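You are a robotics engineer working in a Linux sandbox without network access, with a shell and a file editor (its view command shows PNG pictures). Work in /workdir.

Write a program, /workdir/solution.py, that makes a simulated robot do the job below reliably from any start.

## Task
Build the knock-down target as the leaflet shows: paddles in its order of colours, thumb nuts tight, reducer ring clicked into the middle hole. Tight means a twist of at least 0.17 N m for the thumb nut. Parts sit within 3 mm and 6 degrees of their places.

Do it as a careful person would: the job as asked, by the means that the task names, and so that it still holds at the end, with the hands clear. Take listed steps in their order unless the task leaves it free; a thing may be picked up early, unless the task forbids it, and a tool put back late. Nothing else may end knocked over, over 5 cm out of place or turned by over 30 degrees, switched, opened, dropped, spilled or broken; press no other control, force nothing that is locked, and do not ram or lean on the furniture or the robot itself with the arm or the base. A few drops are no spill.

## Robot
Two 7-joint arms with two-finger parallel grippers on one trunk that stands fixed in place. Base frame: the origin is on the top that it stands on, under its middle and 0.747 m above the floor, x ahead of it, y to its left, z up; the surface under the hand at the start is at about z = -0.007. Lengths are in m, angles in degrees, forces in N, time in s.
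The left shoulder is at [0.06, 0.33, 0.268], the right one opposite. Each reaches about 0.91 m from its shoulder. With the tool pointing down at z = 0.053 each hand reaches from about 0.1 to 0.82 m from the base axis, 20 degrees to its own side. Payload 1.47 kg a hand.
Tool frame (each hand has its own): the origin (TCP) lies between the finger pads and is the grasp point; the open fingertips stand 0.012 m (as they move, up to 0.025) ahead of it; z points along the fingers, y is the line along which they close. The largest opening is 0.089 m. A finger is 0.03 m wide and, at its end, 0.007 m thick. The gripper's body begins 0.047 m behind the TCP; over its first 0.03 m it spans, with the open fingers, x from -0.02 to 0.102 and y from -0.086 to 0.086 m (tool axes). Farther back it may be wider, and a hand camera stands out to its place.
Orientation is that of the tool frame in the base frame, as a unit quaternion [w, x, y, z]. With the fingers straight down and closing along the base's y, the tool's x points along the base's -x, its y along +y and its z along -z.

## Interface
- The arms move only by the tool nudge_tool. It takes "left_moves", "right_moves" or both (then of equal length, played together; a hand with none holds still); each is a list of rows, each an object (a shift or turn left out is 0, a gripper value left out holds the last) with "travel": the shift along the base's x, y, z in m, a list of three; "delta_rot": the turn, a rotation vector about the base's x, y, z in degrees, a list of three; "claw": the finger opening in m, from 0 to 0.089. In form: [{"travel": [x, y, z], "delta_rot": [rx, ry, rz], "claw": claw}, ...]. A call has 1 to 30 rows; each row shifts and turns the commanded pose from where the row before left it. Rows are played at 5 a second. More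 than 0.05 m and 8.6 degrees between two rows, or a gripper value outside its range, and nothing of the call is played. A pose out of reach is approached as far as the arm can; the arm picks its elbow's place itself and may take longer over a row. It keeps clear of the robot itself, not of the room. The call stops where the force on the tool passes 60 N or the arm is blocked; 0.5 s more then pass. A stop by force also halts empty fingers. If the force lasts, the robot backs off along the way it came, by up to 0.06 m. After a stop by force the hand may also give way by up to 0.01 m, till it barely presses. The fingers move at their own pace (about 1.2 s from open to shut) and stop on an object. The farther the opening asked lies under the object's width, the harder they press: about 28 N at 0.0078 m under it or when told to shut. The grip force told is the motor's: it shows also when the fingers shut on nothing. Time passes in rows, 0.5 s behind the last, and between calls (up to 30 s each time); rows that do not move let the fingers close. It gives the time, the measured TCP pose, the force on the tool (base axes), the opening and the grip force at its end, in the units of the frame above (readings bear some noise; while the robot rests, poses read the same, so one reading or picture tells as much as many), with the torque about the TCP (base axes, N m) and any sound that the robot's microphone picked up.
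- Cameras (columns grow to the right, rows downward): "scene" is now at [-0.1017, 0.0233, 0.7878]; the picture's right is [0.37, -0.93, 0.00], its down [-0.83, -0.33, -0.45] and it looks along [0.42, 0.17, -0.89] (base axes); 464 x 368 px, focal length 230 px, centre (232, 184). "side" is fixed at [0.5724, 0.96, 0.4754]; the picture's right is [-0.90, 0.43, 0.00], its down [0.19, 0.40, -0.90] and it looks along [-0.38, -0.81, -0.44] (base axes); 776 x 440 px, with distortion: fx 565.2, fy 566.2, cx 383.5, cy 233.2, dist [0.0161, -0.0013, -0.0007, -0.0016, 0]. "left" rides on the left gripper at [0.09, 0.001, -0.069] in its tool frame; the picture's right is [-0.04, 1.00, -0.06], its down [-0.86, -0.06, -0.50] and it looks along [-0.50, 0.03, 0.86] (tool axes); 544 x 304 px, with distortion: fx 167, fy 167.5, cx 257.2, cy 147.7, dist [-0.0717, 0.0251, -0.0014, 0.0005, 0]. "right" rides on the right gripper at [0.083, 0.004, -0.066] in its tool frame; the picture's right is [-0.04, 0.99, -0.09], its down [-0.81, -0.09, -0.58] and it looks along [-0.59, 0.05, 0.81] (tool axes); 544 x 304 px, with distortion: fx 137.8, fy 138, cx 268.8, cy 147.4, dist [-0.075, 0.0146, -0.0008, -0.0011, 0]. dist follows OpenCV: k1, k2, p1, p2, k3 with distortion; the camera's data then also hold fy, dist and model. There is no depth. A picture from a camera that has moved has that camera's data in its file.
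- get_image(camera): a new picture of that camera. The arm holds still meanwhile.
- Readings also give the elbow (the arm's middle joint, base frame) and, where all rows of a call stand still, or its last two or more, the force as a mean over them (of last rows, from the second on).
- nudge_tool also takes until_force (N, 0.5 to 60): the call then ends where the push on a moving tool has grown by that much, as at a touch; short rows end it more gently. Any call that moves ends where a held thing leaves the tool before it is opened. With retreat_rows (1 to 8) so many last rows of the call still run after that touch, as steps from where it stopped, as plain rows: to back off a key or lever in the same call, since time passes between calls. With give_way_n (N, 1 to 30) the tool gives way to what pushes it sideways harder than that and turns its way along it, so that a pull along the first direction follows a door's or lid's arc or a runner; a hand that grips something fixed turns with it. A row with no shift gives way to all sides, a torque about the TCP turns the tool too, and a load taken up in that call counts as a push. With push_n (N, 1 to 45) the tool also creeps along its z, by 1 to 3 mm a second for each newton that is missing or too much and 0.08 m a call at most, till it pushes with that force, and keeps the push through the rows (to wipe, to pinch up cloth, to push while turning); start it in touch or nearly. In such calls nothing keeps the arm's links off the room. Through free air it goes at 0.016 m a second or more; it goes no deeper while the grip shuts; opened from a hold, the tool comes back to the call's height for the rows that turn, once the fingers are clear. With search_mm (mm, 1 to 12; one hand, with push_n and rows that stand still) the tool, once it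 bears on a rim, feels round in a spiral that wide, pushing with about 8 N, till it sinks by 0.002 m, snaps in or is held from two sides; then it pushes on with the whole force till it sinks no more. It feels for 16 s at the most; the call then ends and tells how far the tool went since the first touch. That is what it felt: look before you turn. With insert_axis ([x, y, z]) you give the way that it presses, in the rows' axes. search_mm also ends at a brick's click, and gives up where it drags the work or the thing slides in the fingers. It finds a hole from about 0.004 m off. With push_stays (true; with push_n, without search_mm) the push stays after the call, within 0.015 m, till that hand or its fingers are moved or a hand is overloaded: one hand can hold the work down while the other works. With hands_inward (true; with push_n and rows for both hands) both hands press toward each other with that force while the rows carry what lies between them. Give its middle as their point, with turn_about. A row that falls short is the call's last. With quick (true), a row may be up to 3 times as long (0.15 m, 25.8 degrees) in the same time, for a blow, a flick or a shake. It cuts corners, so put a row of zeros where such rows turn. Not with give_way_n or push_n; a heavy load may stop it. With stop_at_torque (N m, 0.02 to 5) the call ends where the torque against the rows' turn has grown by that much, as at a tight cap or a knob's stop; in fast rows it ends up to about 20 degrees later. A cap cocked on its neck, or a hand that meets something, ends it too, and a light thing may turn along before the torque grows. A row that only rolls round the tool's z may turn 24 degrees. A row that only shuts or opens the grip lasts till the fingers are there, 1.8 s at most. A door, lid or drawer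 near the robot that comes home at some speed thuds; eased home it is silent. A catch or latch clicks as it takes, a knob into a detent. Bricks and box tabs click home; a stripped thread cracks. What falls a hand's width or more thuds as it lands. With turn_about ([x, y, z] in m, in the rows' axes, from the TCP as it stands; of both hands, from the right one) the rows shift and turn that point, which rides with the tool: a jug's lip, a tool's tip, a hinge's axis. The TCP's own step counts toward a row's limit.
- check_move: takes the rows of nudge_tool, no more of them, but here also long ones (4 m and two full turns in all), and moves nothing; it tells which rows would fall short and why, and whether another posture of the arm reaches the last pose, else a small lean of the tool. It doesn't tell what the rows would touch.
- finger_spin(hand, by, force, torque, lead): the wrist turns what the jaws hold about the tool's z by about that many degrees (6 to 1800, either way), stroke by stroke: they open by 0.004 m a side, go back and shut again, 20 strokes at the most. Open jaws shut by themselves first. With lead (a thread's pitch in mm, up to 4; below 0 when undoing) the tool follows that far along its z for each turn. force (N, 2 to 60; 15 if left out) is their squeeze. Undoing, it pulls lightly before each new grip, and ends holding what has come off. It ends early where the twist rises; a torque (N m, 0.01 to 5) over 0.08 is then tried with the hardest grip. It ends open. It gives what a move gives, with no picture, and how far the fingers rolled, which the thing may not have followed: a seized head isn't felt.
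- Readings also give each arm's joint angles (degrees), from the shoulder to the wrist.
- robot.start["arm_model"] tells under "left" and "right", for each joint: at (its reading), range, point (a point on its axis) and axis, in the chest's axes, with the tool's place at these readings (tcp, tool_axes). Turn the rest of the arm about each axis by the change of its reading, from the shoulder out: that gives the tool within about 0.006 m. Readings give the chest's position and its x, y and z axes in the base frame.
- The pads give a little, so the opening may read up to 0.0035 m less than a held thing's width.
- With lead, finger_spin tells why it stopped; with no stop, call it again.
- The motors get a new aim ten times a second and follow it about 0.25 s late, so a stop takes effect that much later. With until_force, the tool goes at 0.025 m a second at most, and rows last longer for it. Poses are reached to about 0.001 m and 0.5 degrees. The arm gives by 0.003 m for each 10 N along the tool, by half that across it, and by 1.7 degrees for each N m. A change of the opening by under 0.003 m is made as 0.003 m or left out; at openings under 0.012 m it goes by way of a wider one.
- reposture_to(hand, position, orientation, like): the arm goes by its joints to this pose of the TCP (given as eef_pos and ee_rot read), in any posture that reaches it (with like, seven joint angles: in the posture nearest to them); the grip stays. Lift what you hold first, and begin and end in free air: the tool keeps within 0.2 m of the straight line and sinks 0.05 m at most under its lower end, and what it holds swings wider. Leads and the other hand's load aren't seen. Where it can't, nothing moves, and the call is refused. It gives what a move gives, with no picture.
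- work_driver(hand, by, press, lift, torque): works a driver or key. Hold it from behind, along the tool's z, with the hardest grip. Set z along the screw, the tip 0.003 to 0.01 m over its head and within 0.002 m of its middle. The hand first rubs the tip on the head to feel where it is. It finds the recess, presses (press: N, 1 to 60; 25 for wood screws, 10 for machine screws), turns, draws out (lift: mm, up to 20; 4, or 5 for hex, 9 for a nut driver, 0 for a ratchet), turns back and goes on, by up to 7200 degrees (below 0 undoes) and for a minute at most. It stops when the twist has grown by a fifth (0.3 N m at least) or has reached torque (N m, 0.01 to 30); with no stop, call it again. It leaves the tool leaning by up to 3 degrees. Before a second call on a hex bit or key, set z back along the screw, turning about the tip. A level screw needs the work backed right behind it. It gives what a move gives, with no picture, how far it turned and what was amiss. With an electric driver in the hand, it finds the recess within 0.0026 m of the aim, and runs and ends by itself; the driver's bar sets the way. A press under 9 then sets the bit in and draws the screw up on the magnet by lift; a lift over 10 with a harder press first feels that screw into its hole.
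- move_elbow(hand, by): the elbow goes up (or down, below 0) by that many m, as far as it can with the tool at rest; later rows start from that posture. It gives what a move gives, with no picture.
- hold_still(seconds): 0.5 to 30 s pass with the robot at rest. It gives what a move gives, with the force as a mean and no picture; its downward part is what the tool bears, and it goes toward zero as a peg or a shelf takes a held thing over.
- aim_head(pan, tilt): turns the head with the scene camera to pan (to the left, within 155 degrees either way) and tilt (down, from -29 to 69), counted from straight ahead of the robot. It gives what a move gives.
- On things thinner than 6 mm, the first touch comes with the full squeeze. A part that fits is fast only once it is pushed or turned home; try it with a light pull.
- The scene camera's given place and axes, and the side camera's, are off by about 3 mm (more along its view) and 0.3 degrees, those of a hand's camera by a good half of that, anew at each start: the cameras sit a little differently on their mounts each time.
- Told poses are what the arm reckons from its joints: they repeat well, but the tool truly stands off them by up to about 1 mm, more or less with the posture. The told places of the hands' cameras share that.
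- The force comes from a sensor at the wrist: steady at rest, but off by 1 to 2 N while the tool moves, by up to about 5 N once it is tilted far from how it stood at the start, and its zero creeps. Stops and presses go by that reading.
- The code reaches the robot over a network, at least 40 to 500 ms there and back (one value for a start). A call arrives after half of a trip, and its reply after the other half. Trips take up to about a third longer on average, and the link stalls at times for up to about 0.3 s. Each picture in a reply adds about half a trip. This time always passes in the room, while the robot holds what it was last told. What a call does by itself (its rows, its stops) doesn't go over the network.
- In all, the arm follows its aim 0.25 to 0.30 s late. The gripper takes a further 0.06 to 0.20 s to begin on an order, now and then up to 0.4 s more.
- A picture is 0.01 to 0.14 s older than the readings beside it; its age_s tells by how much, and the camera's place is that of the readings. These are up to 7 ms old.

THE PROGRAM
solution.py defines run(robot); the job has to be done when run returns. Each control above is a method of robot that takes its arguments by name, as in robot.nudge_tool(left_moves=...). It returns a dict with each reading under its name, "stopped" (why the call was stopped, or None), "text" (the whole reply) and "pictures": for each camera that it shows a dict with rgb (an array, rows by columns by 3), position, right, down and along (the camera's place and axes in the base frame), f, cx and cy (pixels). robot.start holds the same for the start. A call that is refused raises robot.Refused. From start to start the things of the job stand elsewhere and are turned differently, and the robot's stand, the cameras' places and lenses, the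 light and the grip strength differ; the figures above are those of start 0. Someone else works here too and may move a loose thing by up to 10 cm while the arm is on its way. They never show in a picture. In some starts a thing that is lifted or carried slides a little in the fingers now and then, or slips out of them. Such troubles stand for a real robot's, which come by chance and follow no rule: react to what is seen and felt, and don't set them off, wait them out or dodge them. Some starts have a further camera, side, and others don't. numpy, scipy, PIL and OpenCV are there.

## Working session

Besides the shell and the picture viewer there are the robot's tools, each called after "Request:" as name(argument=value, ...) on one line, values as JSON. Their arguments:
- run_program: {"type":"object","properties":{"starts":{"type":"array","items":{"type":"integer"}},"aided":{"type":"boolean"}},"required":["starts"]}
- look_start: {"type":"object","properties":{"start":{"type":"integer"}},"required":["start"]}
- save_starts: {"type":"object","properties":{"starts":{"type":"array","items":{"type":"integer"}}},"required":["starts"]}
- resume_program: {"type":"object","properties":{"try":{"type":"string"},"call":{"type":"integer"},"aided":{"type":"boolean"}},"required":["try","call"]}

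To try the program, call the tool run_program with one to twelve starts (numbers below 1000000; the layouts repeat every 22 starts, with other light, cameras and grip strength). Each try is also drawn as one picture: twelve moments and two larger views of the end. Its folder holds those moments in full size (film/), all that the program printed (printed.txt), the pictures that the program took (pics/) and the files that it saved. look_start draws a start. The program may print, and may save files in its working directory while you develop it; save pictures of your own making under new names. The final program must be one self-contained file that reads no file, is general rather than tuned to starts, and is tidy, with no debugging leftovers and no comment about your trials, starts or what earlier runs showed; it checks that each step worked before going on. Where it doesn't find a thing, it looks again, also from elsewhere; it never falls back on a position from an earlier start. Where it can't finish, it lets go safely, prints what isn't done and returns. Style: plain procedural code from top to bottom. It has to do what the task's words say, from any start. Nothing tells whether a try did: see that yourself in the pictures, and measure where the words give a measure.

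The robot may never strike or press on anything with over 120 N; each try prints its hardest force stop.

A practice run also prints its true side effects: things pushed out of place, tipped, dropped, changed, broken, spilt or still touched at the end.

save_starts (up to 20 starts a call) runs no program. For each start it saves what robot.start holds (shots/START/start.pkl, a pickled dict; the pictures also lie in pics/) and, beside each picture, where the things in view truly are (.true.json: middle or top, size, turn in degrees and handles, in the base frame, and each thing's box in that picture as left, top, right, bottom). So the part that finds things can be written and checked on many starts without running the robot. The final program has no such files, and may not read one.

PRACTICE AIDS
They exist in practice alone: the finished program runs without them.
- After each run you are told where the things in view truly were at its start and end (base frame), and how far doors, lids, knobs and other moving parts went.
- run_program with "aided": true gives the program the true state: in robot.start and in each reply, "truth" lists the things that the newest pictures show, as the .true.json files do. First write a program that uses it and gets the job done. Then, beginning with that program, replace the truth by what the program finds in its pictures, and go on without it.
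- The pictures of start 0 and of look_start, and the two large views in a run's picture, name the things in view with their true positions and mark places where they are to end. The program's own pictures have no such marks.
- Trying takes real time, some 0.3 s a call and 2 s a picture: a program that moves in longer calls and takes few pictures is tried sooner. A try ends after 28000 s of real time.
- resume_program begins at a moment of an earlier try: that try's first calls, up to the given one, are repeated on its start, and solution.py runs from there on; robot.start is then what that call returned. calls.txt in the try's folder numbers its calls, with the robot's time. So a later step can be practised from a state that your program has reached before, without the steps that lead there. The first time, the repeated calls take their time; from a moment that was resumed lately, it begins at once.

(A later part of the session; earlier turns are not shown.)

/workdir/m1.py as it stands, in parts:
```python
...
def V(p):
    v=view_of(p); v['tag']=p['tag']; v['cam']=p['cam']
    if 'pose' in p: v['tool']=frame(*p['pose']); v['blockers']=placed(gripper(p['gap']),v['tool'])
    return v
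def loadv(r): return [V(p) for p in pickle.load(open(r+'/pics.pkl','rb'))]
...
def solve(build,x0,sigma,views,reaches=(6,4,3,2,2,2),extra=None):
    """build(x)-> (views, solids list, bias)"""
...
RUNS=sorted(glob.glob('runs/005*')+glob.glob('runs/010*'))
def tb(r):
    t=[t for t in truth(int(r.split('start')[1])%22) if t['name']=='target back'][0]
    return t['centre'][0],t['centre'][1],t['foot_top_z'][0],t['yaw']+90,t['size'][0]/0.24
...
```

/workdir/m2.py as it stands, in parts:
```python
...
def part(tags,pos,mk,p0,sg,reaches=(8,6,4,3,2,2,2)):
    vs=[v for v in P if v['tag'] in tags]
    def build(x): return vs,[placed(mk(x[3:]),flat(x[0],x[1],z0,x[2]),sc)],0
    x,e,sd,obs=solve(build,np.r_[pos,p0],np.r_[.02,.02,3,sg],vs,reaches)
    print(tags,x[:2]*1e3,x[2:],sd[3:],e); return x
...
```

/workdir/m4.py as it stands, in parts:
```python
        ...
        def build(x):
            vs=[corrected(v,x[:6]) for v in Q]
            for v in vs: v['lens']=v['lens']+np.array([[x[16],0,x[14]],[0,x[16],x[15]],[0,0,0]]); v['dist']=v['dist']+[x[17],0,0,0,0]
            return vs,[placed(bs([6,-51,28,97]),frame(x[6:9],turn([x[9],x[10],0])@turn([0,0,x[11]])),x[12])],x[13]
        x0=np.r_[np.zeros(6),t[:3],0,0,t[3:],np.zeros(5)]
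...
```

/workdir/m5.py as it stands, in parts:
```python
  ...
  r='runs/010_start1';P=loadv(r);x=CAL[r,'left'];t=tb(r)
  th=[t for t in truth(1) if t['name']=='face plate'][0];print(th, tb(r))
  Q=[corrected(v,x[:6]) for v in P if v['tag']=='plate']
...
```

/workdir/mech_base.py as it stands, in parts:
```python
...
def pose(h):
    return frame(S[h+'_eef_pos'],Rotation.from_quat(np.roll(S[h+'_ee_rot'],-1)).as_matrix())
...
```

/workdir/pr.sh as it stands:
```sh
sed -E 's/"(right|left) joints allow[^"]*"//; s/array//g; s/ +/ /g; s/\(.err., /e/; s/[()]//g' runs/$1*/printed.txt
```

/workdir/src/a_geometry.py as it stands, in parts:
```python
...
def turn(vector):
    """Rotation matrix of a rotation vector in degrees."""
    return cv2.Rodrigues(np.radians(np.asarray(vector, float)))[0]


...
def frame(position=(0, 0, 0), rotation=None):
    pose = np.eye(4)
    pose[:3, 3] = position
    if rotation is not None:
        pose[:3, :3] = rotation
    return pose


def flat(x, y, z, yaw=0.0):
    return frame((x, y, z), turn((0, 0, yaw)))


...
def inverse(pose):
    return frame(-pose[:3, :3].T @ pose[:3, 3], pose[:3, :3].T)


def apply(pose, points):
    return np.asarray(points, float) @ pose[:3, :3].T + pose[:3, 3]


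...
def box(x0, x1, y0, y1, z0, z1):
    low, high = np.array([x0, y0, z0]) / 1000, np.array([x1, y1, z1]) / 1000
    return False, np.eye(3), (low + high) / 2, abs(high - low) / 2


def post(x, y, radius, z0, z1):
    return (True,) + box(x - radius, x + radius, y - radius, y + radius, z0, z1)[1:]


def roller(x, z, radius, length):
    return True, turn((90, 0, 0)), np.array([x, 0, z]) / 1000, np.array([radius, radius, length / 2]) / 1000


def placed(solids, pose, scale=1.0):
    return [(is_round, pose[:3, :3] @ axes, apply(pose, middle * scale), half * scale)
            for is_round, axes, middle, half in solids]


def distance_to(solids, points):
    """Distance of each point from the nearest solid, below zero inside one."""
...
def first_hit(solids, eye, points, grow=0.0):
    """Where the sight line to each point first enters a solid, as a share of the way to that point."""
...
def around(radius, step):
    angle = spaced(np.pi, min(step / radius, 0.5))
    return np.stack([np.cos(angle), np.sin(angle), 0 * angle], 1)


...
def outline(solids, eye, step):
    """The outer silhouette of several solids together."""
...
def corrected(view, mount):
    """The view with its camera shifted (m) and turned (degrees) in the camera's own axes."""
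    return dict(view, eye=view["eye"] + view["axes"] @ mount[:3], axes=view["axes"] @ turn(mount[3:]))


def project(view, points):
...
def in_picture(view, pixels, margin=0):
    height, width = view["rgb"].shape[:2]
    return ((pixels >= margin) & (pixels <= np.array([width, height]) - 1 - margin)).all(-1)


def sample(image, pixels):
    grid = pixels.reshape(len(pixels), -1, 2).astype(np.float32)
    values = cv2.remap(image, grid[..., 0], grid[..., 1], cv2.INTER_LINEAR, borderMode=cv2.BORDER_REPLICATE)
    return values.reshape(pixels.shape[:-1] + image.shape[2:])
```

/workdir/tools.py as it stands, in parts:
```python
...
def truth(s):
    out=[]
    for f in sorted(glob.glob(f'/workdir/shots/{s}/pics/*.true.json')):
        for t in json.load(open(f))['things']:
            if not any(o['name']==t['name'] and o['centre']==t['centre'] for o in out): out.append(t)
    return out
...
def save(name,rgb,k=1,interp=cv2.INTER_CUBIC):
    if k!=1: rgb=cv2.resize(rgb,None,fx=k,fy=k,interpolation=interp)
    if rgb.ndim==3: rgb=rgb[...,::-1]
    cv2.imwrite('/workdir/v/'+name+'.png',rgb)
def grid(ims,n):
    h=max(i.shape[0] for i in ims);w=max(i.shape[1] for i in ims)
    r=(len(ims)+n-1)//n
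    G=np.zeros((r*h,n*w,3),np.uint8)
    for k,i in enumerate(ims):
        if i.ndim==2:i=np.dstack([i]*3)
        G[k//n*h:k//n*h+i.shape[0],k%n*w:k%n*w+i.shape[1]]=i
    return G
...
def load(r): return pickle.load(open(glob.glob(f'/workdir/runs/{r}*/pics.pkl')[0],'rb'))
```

```bash
cd /workdir && sh pr.sh 017 | sed -E 's/ e\[[^F]*F/ F/' | cut -c1-250 | grep -v -E '^(over|down|lift|carry)' | head -66
```

```text
spin t 133.2 B [ 55.28 113.73 84.8 ] F [-4.7, -4.9, 2.6] M [-0.07, -0.04, 0.01] g 0.026 27.5 []
-115.4178961210534 [-87.0, [0.297, 0.21, 0.025], 58.0, [0.348, 0.326, 0.057]]
spin t 141.6 B [ 55.58 113.71 83.6 ] F [-5.3, -5.4, 1.9] M [-0.11, 0.01, 0.01] g 0.0256 21.8 []
-114.7497205721148 [-87.0, [0.297, 0.21, 0.025], -174.0, [0.348, 0.326, 0.056]]
spin t 149.8 B [ 55.48 113.92 82.7 ] F [-5.6, -5.4, 2.1] M [-0.1, -0.06, 0.01] g 0.0244 16.6 []
-115.00510977755651 [-87.0, [0.297, 0.21, 0.025], -47.0, [0.348, 0.326, 0.056]]
spin t 158.3 B [ 55.36 113.42 81.5 ] F [-4.4, -6.2, 2.2] M [-0.06, -0.06, 0.01] g 0.0244 16.1 []
-115.32129761858211 [-87.0, [0.297, 0.21, 0.025], 86.0, [0.348, 0.326, 0.055]]
spin t 166.7 B [ 55.58 113.91 80.8 ] F [-3.3, -0.9, 1.7] M [0.0, -0.06, 0.01] g 0.0252 20.8 []
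-115.06645295621452 [-87.0, [0.297, 0.21, 0.025], -144.0, [0.348, 0.326, 0.054]]
spin t 174.8 B [ 55.7 114.21 79.4 ] F [-4.7, -1.9, 0.9] M [-0.02, -0.07, 0.01] g 0.026 24.2 []
-115.00490885393684 [-87.0, [0.297, 0.21, 0.025], -14.0, [0.348, 0.326, 0.054]]
spin t 183.6 B [ 55.61 114.41 78.4 ] F [-3.9, -2.3, 1.0] M [-0.01, -0.08, 0.01] g 0.026 27.4 []
-115.06634923031336 [-87.0, [0.297, 0.21, 0.025], 116.0, [0.348, 0.326, 0.053]]
spin t 192.4 B [ 55.6 114.31 78.2 ] F [-2.9, -2.1, 0.9] M [0.02, -0.05, -0.02] g 0.0264 27.2 []
-115.06645295621452 [-87.0, [0.297, 0.21, 0.025], -115.0, [0.348, 0.326, 0.052]]
spin t 200.1 B [ 55.79 114.1 76.5 ] F [-4.5, -2.0, 1.6] M [-0.01, -0.1, 0.01] g 0.026 27.8 []
-115.16314884266576 [-87.0, [0.297, 0.21, 0.025], 14.0, [0.348, 0.326, 0.052]]
spin t 207.9 B [ 55.78 113.8 75.7 ] F [-1.1, 0.8, 0.2] M [0.12, -0.06, -0.28] g 0.0244 19.8 stopped in row 10 left hand: the torque grew by the amount asked; th []
-70.46275308382178 [-87.0, [0.297, 0.21, 0.025], 176.0, [0.348, 0.326, 0.051]]
-72.4 0.27 [0.2, -1.3, -0.2] [] [-87.0, [0.297, 0.21, 0.025], 176.0, [0.348, 0.326, 0.051]]
-75.3 0.38 [-0.2, -1.8, 0.3] [] [-87.0, [0.297, 0.21, 0.025], 175.0, [0.348, 0.326, 0.051]]
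-78.6 0.34 [-0.1, -0.9, -0.2] [] [-87.0, [0.297, 0.21, 0.025], 174.0, [0.348, 0.326, 0.051]]
-81.4 0.31 [0.2, -0.9, 0.0] [] [-87.0, [0.297, 0.21, 0.025], 174.0, [0.348, 0.326, 0.051]]
-84.3 0.3 [-0.4, -0.5, -0.1] [] [-87.0, [0.297, 0.21, 0.025], 174.0, [0.348, 0.326, 0.051]]
-87.6 0.26 [1.6, -0.5, 0.0] [] [-87.0, [0.297, 0.21, 0.025], 173.0, [0.348, 0.326, 0.051]]
-90.4 0.31 [1.4, -0.1, -1.0] [] [-87.0, [0.297, 0.21, 0.025], 173.0, [0.348, 0.326, 0.051]]
-93.8 0.26 [-0.3, -0.1, -0.1] [] [-87.0, [0.297, 0.21, 0.025], 173.0, [0.348, 0.326, 0.051]]
-96.5 0.34 [1.5, 0.4, -2.2] [] [-87.0, [0.297, 0.21, 0.025], 173.0, [0.348, 0.326, 0.051]]
-99.7 0.29 [1.1, 0.3, -1.1] [] [-87.0, [0.297, 0.21, 0.025], 172.0, [0.348, 0.326, 0.051]]
-102.5 0.29 [2.3, 2.6, -4.0] [] [-87.0, [0.297, 0.21, 0.025], 172.0, [0.348, 0.326, 0.051]]
-105.5 0.24 [2.1, 0.0, -4.2] [] [-87.0, [0.297, 0.21, 0.025], 172.0, [0.348, 0.326, 0.051]]
-108.6 0.16 [2.0, 0.4, -3.9] [] [-87.0, [0.297, 0.21, 0.025], 172.0, [0.348, 0.326, 0.051]]
-111.6 0.14 [1.4, 3.0, -3.8] [] [-87.0, [0.297, 0.21, 0.025], 172.0, [0.348, 0.326, 0.051]]
-114.9 0.05 [-2.1, 2.0, 0.1] [] [-87.0, [0.297, 0.21, 0.025], 172.0, [0.348, 0.326, 0.051]]
-118.2 0.02 [-2.5, -1.1, -0.5] [] [-87.0, [0.297, 0.21, 0.025], 172.0, [0.348, 0.326, 0.051]]
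open t 227.4 B [ 55.67 113.71 75.9 ] F [-0.3, -0.4, 0.0] M [0.06, -0.03, 0.0] g 0.0396 0.0 []
 t 228.8 B [ 55.28 113.73 225.5 ] F [-0.3, -0.2, -0.2] M [0.02, -0.04, 0.0] g 0.04 0.0 []
===== ring
grip t 238.3 B [ 119.48 -338.62 33.8 ] F [0.0, -0.3, 0.2] M [0.05, 0.0, 0.01] g 0.0356 27.1 []
hover t 244.2 B [30.38 -1.07 96.7 ] F [0.4, -0.4, -0.2] M [0.06, 0.06, 0.01] g 0.0352 25.9 []
set t 247.2 B [29.65 0.37 81.1 ] F [-0.5, 1.4, 0.7] M [0.06, -0.02, -0.01] g 0.0352 26.6 stopped in row 12 right hand: the force on the tool changed by as mu []
press t 248.1 B [30.03 -0.05 81.6 ] F [-0.4, 2.4, 2.1] M [0.03, 0.0, 0.01] g 0.0352 26.1 []
press t 248.9 B [30.45 0.43 81.3 ] F [-0.6, 2.5, 4.1] M [0.04, 0.02, -0.01] g 0.0352 26.8 []
press t 249.7 B [30.35 0.43 81.2 ] F [0.0, 2.6, 4.3] M [0.04, -0.02, 0.0] g 0.0352 25.8 []
press t 250.5 B [29.86 0.76 78. ] F [1.0, 4.9, 0.2] M [0.14, 0.01, 0.02] g 0.0352 26.1 []
press t 251.4 B [30.07 0.85 77.5 ] F [-0.3, 2.8, 2.5] M [0.11, 0.02, 0.01] g 0.0352 26.5 []
press t 252.2 B [29.97 0.85 77.5 ] F [0.4, 3.1, 2.7] M [0.11, 0.0, 0.03] g 0.0352 26.0 []
press t 253.0 B [30.08 1.05 77.4 ] F [0.1, 2.3, 4.1] M [0.1, 0.01, 0.02] g 0.0352 26.2 []
press t 253.8 B [30.18 1.14 77.3 ] F [-0.2, 1.3, 5.7] M [0.08, 0.03, 0.0] g 0.0352 26.5 []
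press t 254.7 B [30.3 1.44 76.4 ] F [0.3, 3.0, 5.5] M [-0.04, 0.1, 0.01] g 0.0352 26.2 ['heard: snap']
press t 255.5 B [30.29 1.34 76.4 ] F [-0.3, 3.1, 6.8] M [-0.08, 0.08, 0.0] g 0.0352 26.5 []
press t 256.4 B [30.3 1.44 76.4 ] F [-0.6, 2.0, 8.6] M [-0.09, 0.12, 0.0] g 0.0352 26.7 []
press t 257.2 B [30.2 1.44 76.4 ] F [-1.1, 1.0, 10.2] M [-0.11, 0.12, 0.0] g 0.0352 26.1 []
press t 258.0 B [30.2 1.44 76.4 ] F [-1.6, -0.1, 12.1] M [-0.13, 0.12, 0.0] g 0.0352 26.4 []
press t 258.8 B [30.2 1.44 76.4 ] F [-2.3, -1.1, 13.8] M [-0.16, 0.11, 0.0] g 0.0352 26.3 []
press t 259.6 B [30.2 1.44 76.4 ] F [-2.4, -2.3, 15.4] M [-0.15, 0.17, 0.01] g 0.0352 26.2 []
press t 260.4 B [30.2 1.44 76.4 ] F [-3.1, -3.3, 17.2] M [-0.19, 0.14, 0.0] g 0.0352 26.8 []
press t 261.2 B [30.2 1.44 76.4 ] F [-3.6, -4.3, 18.9] M [-0.2, 0.14, 0.01] g 0.0352 27.1 []
press t 262.1 B [30.2 1.44 76.3 ] F [-4.1, -5.6, 20.8] M [-0.2, 0.16, 0.0] g 0.0352 26.6 []
relax t 264.1 B [30.3 1.44 76.4 ] F [-0.7, 2.2, 3.3] M [0.05, 0.02, 0.02] g 0.0352 26.8 []
open t 266.2 B [30.3 1.44 76.3 ] F [0.1, 0.1, 0.2] M [-0.01, 0.03, 0.01] g 0.046 0.0 []
up t 267.4 B [ 30.12 -0.26 164. ] F [0.3, 0.0, 0.0] M [0.0, 0.03, 0.02] g 0.046 0.0 []
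```

```bash
cd /workdir
sed -i 's/bs(\[6,-51,28,97\])/bs([8,-51,30.5,97])/' m4.py && time python m4.py
```

```text
cam 28 [ 0.25  1.13 -0.79 -0.08  0.01  0.01 -0.04 -0.27 -0.11  0.42  0.1   0.15  0.15] 
     [0.87 1.   1.69 0.1  0.1  0.09 0.13 0.25 0.28 0.59 0.34 0.03 0.03]
strip 13 [-0.75  0.01 11.86 94.89  1.69 12.25  0.19] 
     [0.9  0.71 0.24 0.09 0.39 0.18 0.04]
paddle 47 [-0.19  0.02 15.3   0.56 10.38 39.34  5.46  4.7  26.32  0.48 10.54  5.49  0.26] 
     [0.71 0.66 0.36 0.66 0.69 0.31 0.3  0.36 0.92 0.97 0.6  0.91 0.05]
spacer 38 [-0.26 -0.1   7.91  0.99 35.59  0.15] 
     [0.69 0.38 0.07 0.49 0.42 0.06]
nut 38 [ 0.2   0.23 11.62  1.85 16.38  0.34] 
     [0.6  0.46 0.16 1.34 0.56 0.06]
bar 4 [-0.23 -0.12 10.93 96.87  0.35 11.64  0.17] 
     [0.46 0.57 0.38 0.57 0.37 0.92 0.07]
real	0m8.292s
user	0m8.291s
sys	0m0.172s
```

```bash
cd /workdir && sed -i 's/bs(\[8,-51,30.5,97\])/bs([7.5,-51,30,97])/' m4.py && python m4.py | head -2; cat > m7.py <<'E'
from m1 import *
import collections
CAL=pickle.load(open('cal.pkl','rb'))
PT={'paddle':[(28,0,10)],'bar':[(0,0,11),(0,80,11),(0,-80,11)],'strip':[(0,0,12)],'plate':[(-40,0,3),(-40,80,3)],'nut':[(7.5,0,16),(0,7.5,16),(-7.5,0,16),(0,-7.5,16)],'spacer':[(0,0,15),(6,0,36)],'back':[(0,0,8),(55,60,8)]}
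ims=[]
COL={'yellow paddle':(255,255,0),'orange paddle':(255,128,0),'red paddle':(255,0,0),'keeper bar':(160,160,160),'buffer strip':(0,255,0),'face plate':(255,255,255),'thumb nut':(255,0,255),'spacer':(0,255,255),'target back':(60,60,255),'table':(150,100,50)}
for r in RUNS:
    P=loadv(r);t=tb(r);T=truth(int(r.split('start')[1])%22)
    im=np.zeros((300,400,3),np.uint8);tabs=[]
    for a in np.arange(0,2,.25): cv2.line(im,(int(a*250),0),(int(a*250),300),(50,50,50));cv2.line(im,(0,int(a*200)),(400,int(a*200)),(50,50,50))
    for v in P:
        if v['cam']=='scene' or v['tag']=='leaf': continue
        v=corrected(v,CAL[r,v['cam']][:6])
        def col(pts):
            px=project(v,pts); ok=in_picture(v,px,3)&(first_hit(v['blockers'],v['eye'],pts,0.004)>1)&(np.linalg.norm((pts-v['eye'])[:,:2],axis=1)<1.3*v['eye'][2])
            return sample(v['rgb'],px)[ok]
        g=np.stack(np.meshgrid(np.arange(.12,.5,.01),np.arange(-.25,.45,.01),[t[2]]),-1).reshape(-1,3)
        c=col(g); c=c[(c[:,2]<.85*c[:,0])&(c[:,2]>.2*c[:,0])&(c[:,1]<c[:,0])&(c[:,0]>60)]; tab=np.median(c,0); tabs.append(tab)
        for k in c[::20]: cv2.circle(im,(int(k[2]/k[0]*250),int(k[1]/k[0]*200)),0,COL['table'],-1)
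        for th in T:
            for k in col(apply(flat(*th['centre'][:2],t[2],th['yaw']+90),np.array(PT[th['name'].split()[-1]])*t[4]/1000)):
                if th['name']=='spacer': cv2.circle(im,(int(k.max()/tab.max()*250),290+np.random.randint(8)),0,COL['spacer'],-1)
                else: cv2.circle(im,(int(k[2]/(k[0]+1)*250),int(k[1]/(k[0]+1)*200)),1,COL[th['name']],-1)
    cv2.putText(im,r[9:],(250,15),0,.5,(255,255,255)); ims.append(im); print(r,np.median(tabs,0),np.min(tabs,0),np.max(tabs,0))
save('a',grid(ims,4))
E
python m7.py
```

```text
cam 28 [ 0.24  0.91 -0.37 -0.07  0.01  0.01 -0.04 -0.28 -0.09  0.45  0.09  0.15  0.14] 
     [0.9  0.97 1.7  0.09 0.1  0.09 0.12 0.29 0.26 0.58 0.33 0.03 0.03]
runs/005_start0 [132.68 124.26  72.19] [116.46 110.61  63.1 ] [153.16 146.06  89.12]
runs/005_start12 [167.42 123.65  59.5 ] [129.48 101.46  51.44] [183.12 135.69  76.14]
runs/010_start1 [119.5  101.43  60.94] [102.39  84.44  47.68] [136.59 116.59  75.5 ]
runs/010_start10 [140.92 113.87  79.97] [120.91  94.    57.33] [166.71 144.26 110.94]
runs/010_start11 [149.28 115.03  86.59] [131.93 101.04  73.35] [170.   130.   103.66]
runs/010_start2 [153.35 117.23  96.17] [132.23  91.98  71.22] [170.44 138.6  114.65]
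runs/010_start3 [121.16 109.75  55.41] [99.52 88.71 39.56] [168.02 138.78  88.37]
runs/010_start30 [120.44  93.76  73.55] [114.09  87.    66.52] [135.62 107.5   83.12]
runs/010_start37 [150.72 129.    77.07] [128.18 111.21  64.11] [205.98 168.05 128.79]
runs/010_start4 [158.81 138.67  78.79] [135.33 116.88  63.78] [215.02 196.92 114.97]
runs/010_start5 [115.96 106.47  55.14] [98.07 88.45 46.  ] [130.3  120.33  63.29]
runs/010_start6 [136.36 113.    59.7 ] [115.5   98.09  48.86] [162.77 138.16  80.99]
runs/010_start7 [149.7  117.29  70.57] [132.66 102.53  57.17] [176.08 137.14  93.85]
runs/010_start9 [100.5   81.94  63.36] [75.76 60.36 43.62] [122.77  99.11  81.02]
```

View /workdir/v/a.png

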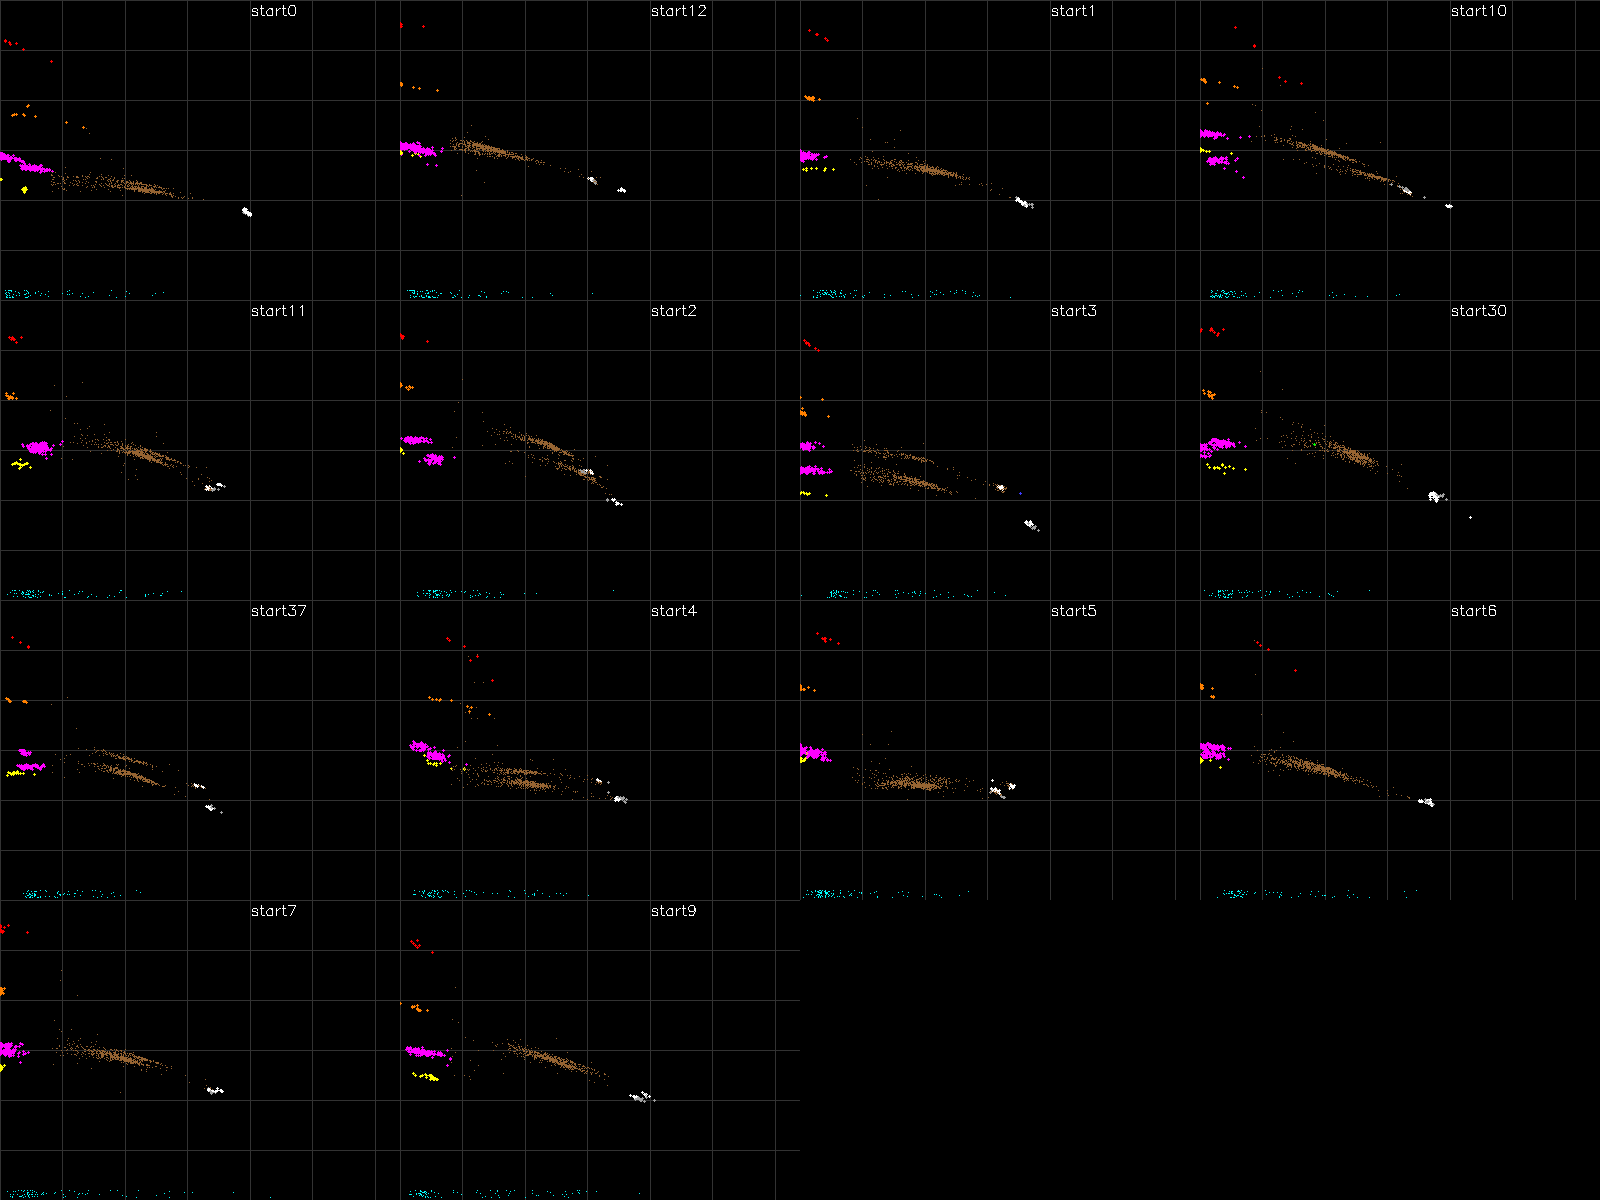

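```bash
cd /workdir && cat > src/b_kit.py <<'E'


# ---------------------------------------------------------------- the kit
# Nominal sizes in mm, from the middle of each part's underside; the kit's true scale is measured.
# body: what makes the silhouette; extras: what else stands on it; marks: dark circles (x, y, radius, z).
# grip: where along x the fingers close, how high their tips stay, the width there, the tool's yaws on the part.

STUDS = [(53, -108), (-53, -108), (-53, 108), (53, 108)]
LANES = [80, 40, 0, -40, -80]
ANY_YAW = tuple(range(0, 360, 15))
KIT = {
    "back": {"colour": "blue", "height": 8, "period": 360,
             "body": [box(-65, 65, -120, 120, 0, 7.5), box(-51, -46, -97, 97, 4, 30)],
             "extras": [box(-51, -29, -97, 97, 0, 30.5)] + [post(-40, y, 3, 0, 40) for y in (-60, 60)]
             + [post(x, y, 3, 0, 58) for x, y in STUDS]},
    "strip": {"colour": "green", "height": 12, "period": 180, "grip": (0, 4, 24, (-90, 90)),
              "body": [box(-11.9, 11.9, -94.9, 94.9, 0.8, 11.7)]},
    "paddle": {"colour": "warm", "height": 10, "period": 360, "grip": (-8, 2, 12.2, (0, 180)),
               "body": [post(28.5, 0, 15.4, 0.2, 9.9), box(-39.5, 28, -5.5, 5.5, 0.2, 9.9), roller(-39.5, 5, 4.8, 26)]},
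    "plate": {"colour": "pale", "height": 3, "period": 360, "grip": (-8, 6, 12, (-90, 90)),
              "body": [box(-65, 65, -120, 120, 0, 3)], "extras": [box(-14, -2, -33, 33, 0, 22)],
              "marks": [(28, y, 16.5, 3) for y in LANES]},
    "bar": {"colour": "pale", "height": 11, "period": 180, "grip": (0, 2, 22, (-90, 90)),
            "body": [box(-10.9, 10.9, -96.9, 96.9, 0.2, 11)], "marks": [(0, y, 3.5, 11) for y in (-60, 60)]},
    "spacer": {"colour": "dark", "height": 36, "period": 0, "grip": (0, 20, 16, ANY_YAW),
               "body": [post(0, 0, 7.9, 0.5, 35.3)]},
    "nut": {"colour": "warm", "height": 16, "period": 0, "grip": (0, 4, 24.2, ANY_YAW),
            "body": [post(0, 0, 11.6, 1, 15.8)]},
    "ring": {"colour": "purple", "height": 16, "period": 0, "grip": (0, 8.5, 33.6, ANY_YAW),
             "body": [post(0, 0, 16.7, 6.5, 16), post(0, 0, 13, 0, 6.5)]},
}


def solids_of(thing, scale):
    kind = KIT[thing["kind"]]
    return placed(kind["body"] + kind.get("extras", []), thing["pose"], scale)
E
cat > src/c_vision.py <<'E'


# ---------------------------------------------------------------- colours

def ramp(values, zero, one):
    return np.clip((values - zero) / (one - zero), 0, 1).astype(np.float32)


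def colour_maps(rgb):
    """How well each pixel matches each of the kit's colours, judged against the wooden top."""
    red, green, blue = cv2.split(cv2.GaussianBlur(rgb, (0, 0), 0.6) + 4)
    cool, brightest = blue / red, np.maximum(np.maximum(red, green), blue)
    woody = (cool > 0.25) & (cool < 0.76) & (green > 0.65 * red) & (green < red) & (red > 50)
    wood_cool, wood_red = (np.median(cool[woody]), np.median(red[woody])) if woody.any() else (0.5, 140)
    light = brightest / wood_red
    maps = {"blue": ramp(blue / (red + 6), 1.2, 1.6) * ramp(blue / green, 1.05, 1.25) * ramp(green / red, 0.9, 1.1),
            "green": ramp(green / (np.maximum(red, blue) + 4), 1.15, 1.45),
            "purple": ramp(np.minimum(red, blue) / (green + 3), 1.1, 1.3) * ramp(cool, 0.7, 1.0),
            "warm": ramp(cool / wood_cool, 0.68, 0.42) * ramp(green / red, 1.2, 1.05) * ramp(light, 0.25, 0.4),
            "pale": ramp((1 - cool) / (1 - wood_cool), 0.85, 0.55) * ramp(cool, 1.5, 1.25) * ramp(light, 0.4, 0.6)}
    maps["dark"] = ramp(light, 0.6, 0.35) * (1 - np.maximum.reduce(list(maps.values())))
    maps["bare"] = 1 - np.maximum.reduce(list(maps.values()))
    return maps


def hue_name(colours):
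    red, green, blue = np.median(colours, 0)
    hue = (green - blue) / max(red - blue, 1)
    return "red" if hue < 0.27 else "orange" if hue < 0.64 else "yellow"


def paint(mask, view, solids, value, grow=0):
    """Fills the silhouettes of solids in a mask of the view's size."""
    for is_round, axes, middle, half in solids:
        rim = around(1, 0.4) if is_round else np.array([[1, 1, 0], [1, -1, 0], [-1, 1, 0], [-1, -1, 0]])
        points = np.concatenate([(rim + [0, 0, z]) * half for z in np.linspace(-1, 1, 5)]) @ axes.T + middle
        pixels = project(view, points)
        pixels = pixels[pixels[:, 0] != -999]
        if len(pixels) > 2:
            hull = cv2.convexHull(np.round(pixels).astype(np.int32))
            cv2.fillConvexPoly(mask, hull, value)
            cv2.polylines(mask, [hull], True, value, 1 + 2 * grow)
    return mask


def prepared(view, blockers):
    clear = np.zeros(view["rgb"].shape[:2], np.float32)
    clear[3:-3, 3:-3] = 1
    return dict(view, maps=colour_maps(view["rgb"]), blockers=blockers, clear=paint(clear, view, blockers, 0, 3))


# ---------------------------------------------------------------- fitting a part's edges

def edge_rows(kind, pose, scale, view):
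    """The edges of a part that the view should show."""
    eye = view["eye"]
    step = 2.5 * np.linalg.norm(pose[:3, 3] - eye) / view["lens"][0, 0]
    pieces = [outline(placed(KIT[kind]["body"], pose, scale), eye, step)]
    for x, y, radius, z in KIT[kind].get("marks", []):
        rim = around(radius / 1000, step)
        points = apply(pose, (rim * radius + [x, y, z]) * scale / 1000)
        pieces.append(np.stack([points, np.cross([0, 0, 1], rim) @ pose[:3, :3].T, -rim @ pose[:3, :3].T], 1))
    rows = np.concatenate(pieces)
    hidden = first_hit(view["blockers"], eye, rows[:, 0], 0.0015) < 1
    return rows[in_picture(view, project(view, rows[:, 0]), 4) & ~hidden]


def nearest_edges(view, rows, reach):
    """For each expected edge point: the edge found across it, the way across, and how distinct it is."""
    points = rows[:, 0]
    pixels = project(view, points)
    along = project(view, points + rows[:, 1] * 1e-4) - pixels
    along /= np.linalg.norm(along, axis=1, keepdims=True) + 1e-12
    across = along[:, ::-1] * [1, -1]
    across *= np.sign(((project(view, points + rows[:, 2] * 1e-4) - pixels) * across).sum(1))[:, None]
    offsets = np.arange(-2 * reach - 5, 2 * reach + 6) / 2
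    lines = pixels[:, None] + offsets[:, None] * across[:, None]
    profiles = sum(sample(view["rgb"], lines + side * along[:, None]) for side in (-1, 0, 1)) / 3
    tints = profiles / (profiles.sum(-1, keepdims=True) + 40)
    foreign = np.linalg.norm(tints - np.median(tints[:, 2 * reach], 0), axis=-1)
    distinct = np.clip((foreign[:, 8:] - foreign[:, :-8]) / (foreign[:, 8:] + foreign[:, :-8] + 0.03), 0, 1)
    linear = 255 * (profiles / 255) ** 1.6
    slope, offsets = np.linalg.norm(linear[:, 6:-2] - linear[:, 2:-6], axis=-1), offsets[4:-4]
    peak = (slope[:, 1:-1] >= slope[:, :-2]) & (slope[:, 1:-1] > slope[:, 2:])
    merit = peak * (np.sqrt(slope) * distinct)[:, 1:-1] * np.exp(-0.5 * (offsets[1:-1] / reach) ** 2)
    each, best = np.arange(len(rows)), merit.argmax(1) + 1
    before, at, after = (slope[each, best + side] for side in (-1, 0, 1))
    found = offsets[best] + 0.25 * np.clip((before - after) / np.minimum(before - 2 * at + after, -1e-6), -1, 1)
    return pixels + found[:, None] * across, across, distinct[each, best] * (merit.max(1) > 0)


def fit(views, kind, pose, scale, spread, slack=0.005, about=None):
    """Lays a part's edges on the pictures.

    spread says how far each of these may give, 0 for not at all: three shifts and three turns (in the frame
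    about), then the scale and the six figures of the camera's mount. slack is how far off the guess may be.
    """
    spread = np.r_[spread, np.zeros(13 - len(spread))]
    free = np.diag(spread)[spread > 0]
    about = frame(pose[:3, 3]) if about is None else about

    def state(amounts):
        change = amounts @ free
        return about @ frame(change[:3], turn(change[3:6])) @ inverse(about) @ pose, scale + change[6], change[7:]

    def misses(amounts, matches):
        now, size, mount = state(amounts)
        return np.concatenate([((project(corrected(view, mount), apply(now, own * size)) - found) * across).sum(1)
                               for view, own, found, across, _ in matches])

    amounts, support = np.zeros(len(free)), 0.0
    for share in (1, 0.7, 0.45, 0.25, 0.1, 0):
        now, size, mount = state(amounts)
        matches, reaches = [], []
        for view in views:
            seen = corrected(view, mount)
            rows = edge_rows(kind, now, size, seen)
            pixel = np.linalg.norm(now[:3, 3] - view["eye"]) / view["lens"][0, 0]
            reach = int(np.clip(1.5 + share * slack / pixel, 2, 30))
            if len(rows) > 7:
                matches.append((view, apply(inverse(now), rows[:, 0]) / size) + nearest_edges(seen, rows, reach))
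                reaches += [(reach, max(0.8, 0.0008 / pixel))] * len(rows)
        if not matches:
            support = 0.0
            break
        reach, allowed = np.transpose(reaches)
        distinct = np.concatenate([match[4] for match in matches])
        miss = misses(amounts, matches)
        slopes = np.stack([(misses(amounts + 1e-3 * way, matches) - miss) * 1e3 for way in np.eye(len(free))], 1)
        step = np.zeros(len(free))
        for _ in range(6):
            weight = distinct / (1 + ((miss + slopes @ step) / (0.25 * reach)) ** 2)
            step = -np.linalg.solve(slopes.T * weight @ slopes + np.eye(len(free)), slopes.T @ (weight * miss) + amounts)
        amounts = amounts + step
        support = np.mean((abs(miss + slopes @ step) < allowed) & (distinct > 0.15))
    now, size, mount = state(amounts)
    return {"kind": kind, "pose": now, "scale": size, "mount": mount, "support": support}


# ---------------------------------------------------------------- finding parts

CELL = 0.002


def ground(low, high, z, cell=CELL):
    """A grid of points on a level plane."""
    x, y = np.meshgrid(np.arange(low[0], high[0], cell), np.arange(low[1], high[1], cell), indexing="ij")
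    return np.stack([x, y, np.full_like(x, z)], -1)


def footprints(views, kind, scale, grid):
    """Where the views agree that something of the part's colour and height stands."""
    total, weights = np.zeros(grid.shape[:2]), np.zeros(grid.shape[:2])
    for view in views:
        levels = [project(view, grid + [0, 0, share * KIT[kind]["height"] * scale / 1000]) for share in (0.15, 0.85)]
        sight = grid - view["eye"]
        weight = np.minimum(*[sample(view["clear"], pixels) for pixels in levels]) * sight[..., 2] ** 2
        weight = weight / (sight ** 2).sum(-1) ** 2
        total += weight * np.minimum(*[sample(view["maps"][KIT[kind]["colour"]], pixels) for pixels in levels])
        weights += weight
    return (total / (weights + 1e-6)).astype(np.float32)


@functools.lru_cache(None)
def stencil(kind, scale, yaw):
    """Weights that sum to one over a part's footprint and to minus one just around it."""
    solids = [(is_round, axes, middle * [1, 1, 0], half)
              for is_round, axes, middle, half in placed(KIT[kind]["body"], flat(0, 0, 0, yaw), scale)]
    extent = CELL * int(max(np.linalg.norm(middle) + np.linalg.norm(half) for _, _, middle, half in solids) / CELL + 5)
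    grid = ground((-extent, -extent), (extent + CELL / 2, extent + CELL / 2), 0.0)
    distance = distance_to(solids, grid)
    holes = placed([post(x, y, radius, -50, 50) for x, y, radius, _ in KIT[kind].get("marks", [])],
                   flat(0, 0, 0, yaw), scale)
    distance = np.maximum(distance, -distance_to(holes, grid))
    inside, border = distance < 0, (distance > 0.002) & (distance < 0.009)
    return (inside / inside.sum() - border / border.sum()).astype(np.float32)


def likely_poses(cover, kind, scale, grid, count):
    """The poses at which the part's footprint best matches the cover, best first."""
    yaws = range(0, max(KIT[kind]["period"], 1), 10 if kind == "paddle" else 5)
    scores = np.array([cv2.filter2D(cover, -1, stencil(kind, round(scale, 2), yaw), borderType=cv2.BORDER_CONSTANT)
                       for yaw in yaws])
    best = scores.max(0)
    peaks = np.argwhere((best == ndimage.maximum_filter(best, 9)) & (best > 0.3))
    peaks = sorted(map(tuple, peaks), key=lambda peak: -best[peak])[:count]
    return [(best[peak], flat(*grid[peak], yaws[scores[(slice(None),) + peak].argmax()])) for peak in peaks]
E
sed -i '1i import functools' src/a_geometry.py
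cat > dev.py <<'E'
import glob,pickle,time
from tools import save,grid as mosaic,truth
exec(compile(''.join(open(f).read() for f in sorted(glob.glob('/workdir/src/*.py'))),'all.py','exec'))
open('/workdir/all.py','w').write(''.join(open(f).read() for f in sorted(glob.glob('/workdir/src/*.py'))))
np.set_printoptions(suppress=True,precision=2,linewidth=170)
import m1
RUNS=m1.RUNS; tb=m1.tb
CAL=pickle.load(open('/workdir/cal.pkl','rb'))
def views(r,tags=None):
    return [prepared(corrected(v,CAL[r,v['cam']][:6]) if v['cam']!='scene' else v,v['blockers']) for v in m1.loadv(r) if tags is None or v['tag'] in tags]
def overlay(v,things,scale,k=3):
    im=cv2.resize((255*(v['rgb']/255)**0.75).astype(np.uint8),None,fx=k,fy=k,interpolation=cv2.INTER_CUBIC)
    for t in things:
        for p in project(v,edge_rows(t['kind'],t['pose'],scale,v)[:,0]): cv2.circle(im,tuple(np.round((p+.5)*k-.5).astype(int).tolist()),1,(255,0,255),-1)
    return im
E
cat > t1.py <<'E'
from dev import *
ims=[]
for r in RUNS:
    V=views(r,['survey']);t=tb(r);T=truth(int(r.split('start')[1])%22);t0=time.time()
    g=ground((0,-.35),(.66,.6),t[2]); im=np.zeros(g.shape)
    out=r[9:]
    for kind,c in zip(KIT,((0,0,255),(0,255,0),(255,128,0),(120,120,120),(120,120,120),(0,160,160),(0,100,0),(255,0,255))):
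        cover=footprints(V,kind,t[4],g); im+=cover[...,None]*c
        good=[];bad=[]
        for s,p in likely_poses(cover,kind,t[4],g,{'paddle':7,'nut':12,'spacer':8}.get(kind,2)):
            f=fit([v for v in V if np.linalg.norm(v['eye']-p[:3,3])<.45],kind,p,t[4],(.01,.01,0,0,0,5))
            ok=any(kind in h['name'] and np.linalg.norm(f['pose'][:2,3]-h['centre'][:2])<.004 for h in T)
            if not ok and any(np.linalg.norm(f['pose'][:2,3]-h['centre'][:2])<.05 for h in T if 'paddle' in h['name']) and kind=='nut' and f['support']<.5: continue
            (good if ok else bad).append('%d/%d'%(s*100,f['support']*100))
        out+=' |'+kind+' '+' '.join(good)+(' ('+' '.join(bad)+')' if bad else '')
    print(out,round(time.time()-t0,1)); ims.append(im.clip(0,255).astype(np.uint8)[::-1,::-1])
save('a',mosaic(ims,4))
E
python t1.py
```

```text
start0 |back 91/90 (35/25) |strip 94/99 |paddle 84/75 82/76 82/83 78/82 57/67 (61/28 50/33) |plate 76/92 (51/57) |bar 87/87 (64/31) |spacer 87/100 81/100 81/100 70/75 (73/50 58/70 53/11 52/25) |nut 88/75 58/93 (73/53 70/63 67/56 67/79 64/18 64/57 61/59) |ring  (83/95) 3.7
start12 |back 91/95 (34/2) |strip 90/97 90/97 |paddle 87/66 80/76 80/94 67/79 64/78 (59/42 58/41) |plate 79/91 (54/53) |bar 75/41 (54/40) |spacer 87/100 84/100 78/100 75/100 (58/37 57/9 54/29 52/23) |nut  (66/68 58/0 56/38 55/0) |ring  (77/90) 3.3
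start1 |back 92/74 (36/1) |strip 93/94 |paddle 97/55 91/82 85/64 83/53 83/66 (54/4 53/6) |plate 82/75 (57/41) |bar 83/52 (67/43) |spacer 88/100 85/78 83/74 81/76 (54/45 54/37 53/14 51/14) |nut 84/64 62/72 57/75 (89/65) |ring  (95/87) 3.7
start10 |back 90/95 (34/2) |strip 85/98 |paddle 88/70 86/83 84/78 83/77 59/87 (58/34 58/32) |plate 87/82 (59/52) |bar 86/52 (65/34) |spacer 85/90 83/100 76/100 60/88 (60/19 53/16 48/5 47/39) |nut 80/75 67/69 (91/72 69/57 57/32) |ring  (81/92) 3.6
start11 |back 90/91 (36/22) |strip 87/98 |paddle 91/88 90/78 89/83 88/73 79/63 (53/44 51/27) |plate 89/84 (60/50) |bar  (94/34 91/32) |spacer 84/93 79/82 72/87 59/96 (50/35 45/26 45/29 42/50) |nut 87/81 87/84 66/67 (92/85 60/62) |ring  (87/95) 3.8
start2 |back 87/94 (35/21) |strip 85/94 |paddle 93/76 90/72 90/69 87/86 83/68 (52/39 52/12) |plate 50/81 (36/47) |bar 38/31 (51/44) |spacer 86/100 86/96 84/100 82/100 (84/47 81/35 54/20 51/29) |nut 90/68 89/78 83/78 (94/78 59/54) |ring  (74/84) 3.6
start3 |back 91/92 (34/7) |strip 90/99 |paddle 85/69 85/78 84/89 81/81 (57/31 55/26 53/17) |plate 85/89 (57/56) |bar 86/84 (78/64) |spacer 83/98 74/97 74/80 69/86 (67/28 59/26 55/29 52/29) |nut 91/53 76/68 76/85 (86/80 63/51 62/50 59/54) |ring  (79/84) 3.7
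start30 |back 93/94 (35/2) |strip 86/100 |paddle 92/85 87/67 86/63 83/81 80/69 (53/17 49/17) |plate 85/90 (58/57) |bar 87/69 (66/35) |spacer 92/100 87/100 86/98 84/100 (79/31 60/20 59/30 57/39) |nut 91/81 76/66 66/52 (90/78) |ring  (93/97) 3.6
start37 |back 88/95 (35/15) |strip 88/99 |paddle 89/91 89/67 85/65 85/73 73/82 (51/35 50/25) |plate 88/93 (60/60) |bar 77/76 (77/53) |spacer 80/88 79/97 78/100 76/86 (71/44 69/77 66/53 46/36) |nut 87/84 81/84 73/89 (87/86) |ring  (83/84) 2.6
start4 |back 88/90 (34/3) |strip 91/98 |paddle 88/75 86/68 70/78 (54/9 50/36 45/9 44/17) |plate 89/90 (60/56) |bar 85/79 (72/46) |spacer 83/100 77/72 74/88 68/70 (76/44 47/50 47/48 46/50) |nut 91/74 82/82 59/64 (90/75 65/53 65/52 64/50) |ring  (75/92) 3.6
start5 |back 89/97 (34/29) |strip 91/98 |paddle 82/87 77/74 77/64 74/73 70/76 (52/14 50/17) |plate 85/95 (59/60) |bar 66/66 (65/31) |spacer 82/100 78/86 73/88 72/76 (70/44 56/40 49/34 48/34) |nut 62/75 58/70 (66/63 56/60 56/81 53/52) |ring  (78/98) 2.7
start6 |back 90/92 (36/20) |strip 86/100 |paddle 85/59 84/69 80/74 76/67 (55/42 52/39 52/37) |plate 88/95 (58/60) |bar 90/63 (73/35) |spacer 81/100 81/100 80/100 79/88 (51/48 51/37 50/53 50/33) |nut 67/69 (85/80 63/64 54/43 53/57 51/28) |ring  (91/93) 3.4
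start7 |back 92/95 (36/2) |strip 89/99 |paddle 93/86 87/88 85/79 85/83 79/73 (56/36 54/31) |plate 86/82 (58/50) |bar 71/64 (70/38) |spacer 90/100 85/91 84/97 83/100 (62/29 59/50 58/42 54/16) |nut 80/76 (88/86 70/50 58/68 57/62 57/58) |ring  (89/94) 2.5
start9 |back 90/95 (35/0) |strip 92/98 |paddle 91/78 90/73 88/70 87/79 83/69 (52/15 51/20) |plate 80/88 (56/50) |bar 88/75 (67/44) |spacer 87/100 86/100 84/94 82/100 (51/41 51/44 50/33 48/25) |nut 93/78 92/77 68/86 (94/81 70/50 69/50) |ring  (81/94) 3.7
```

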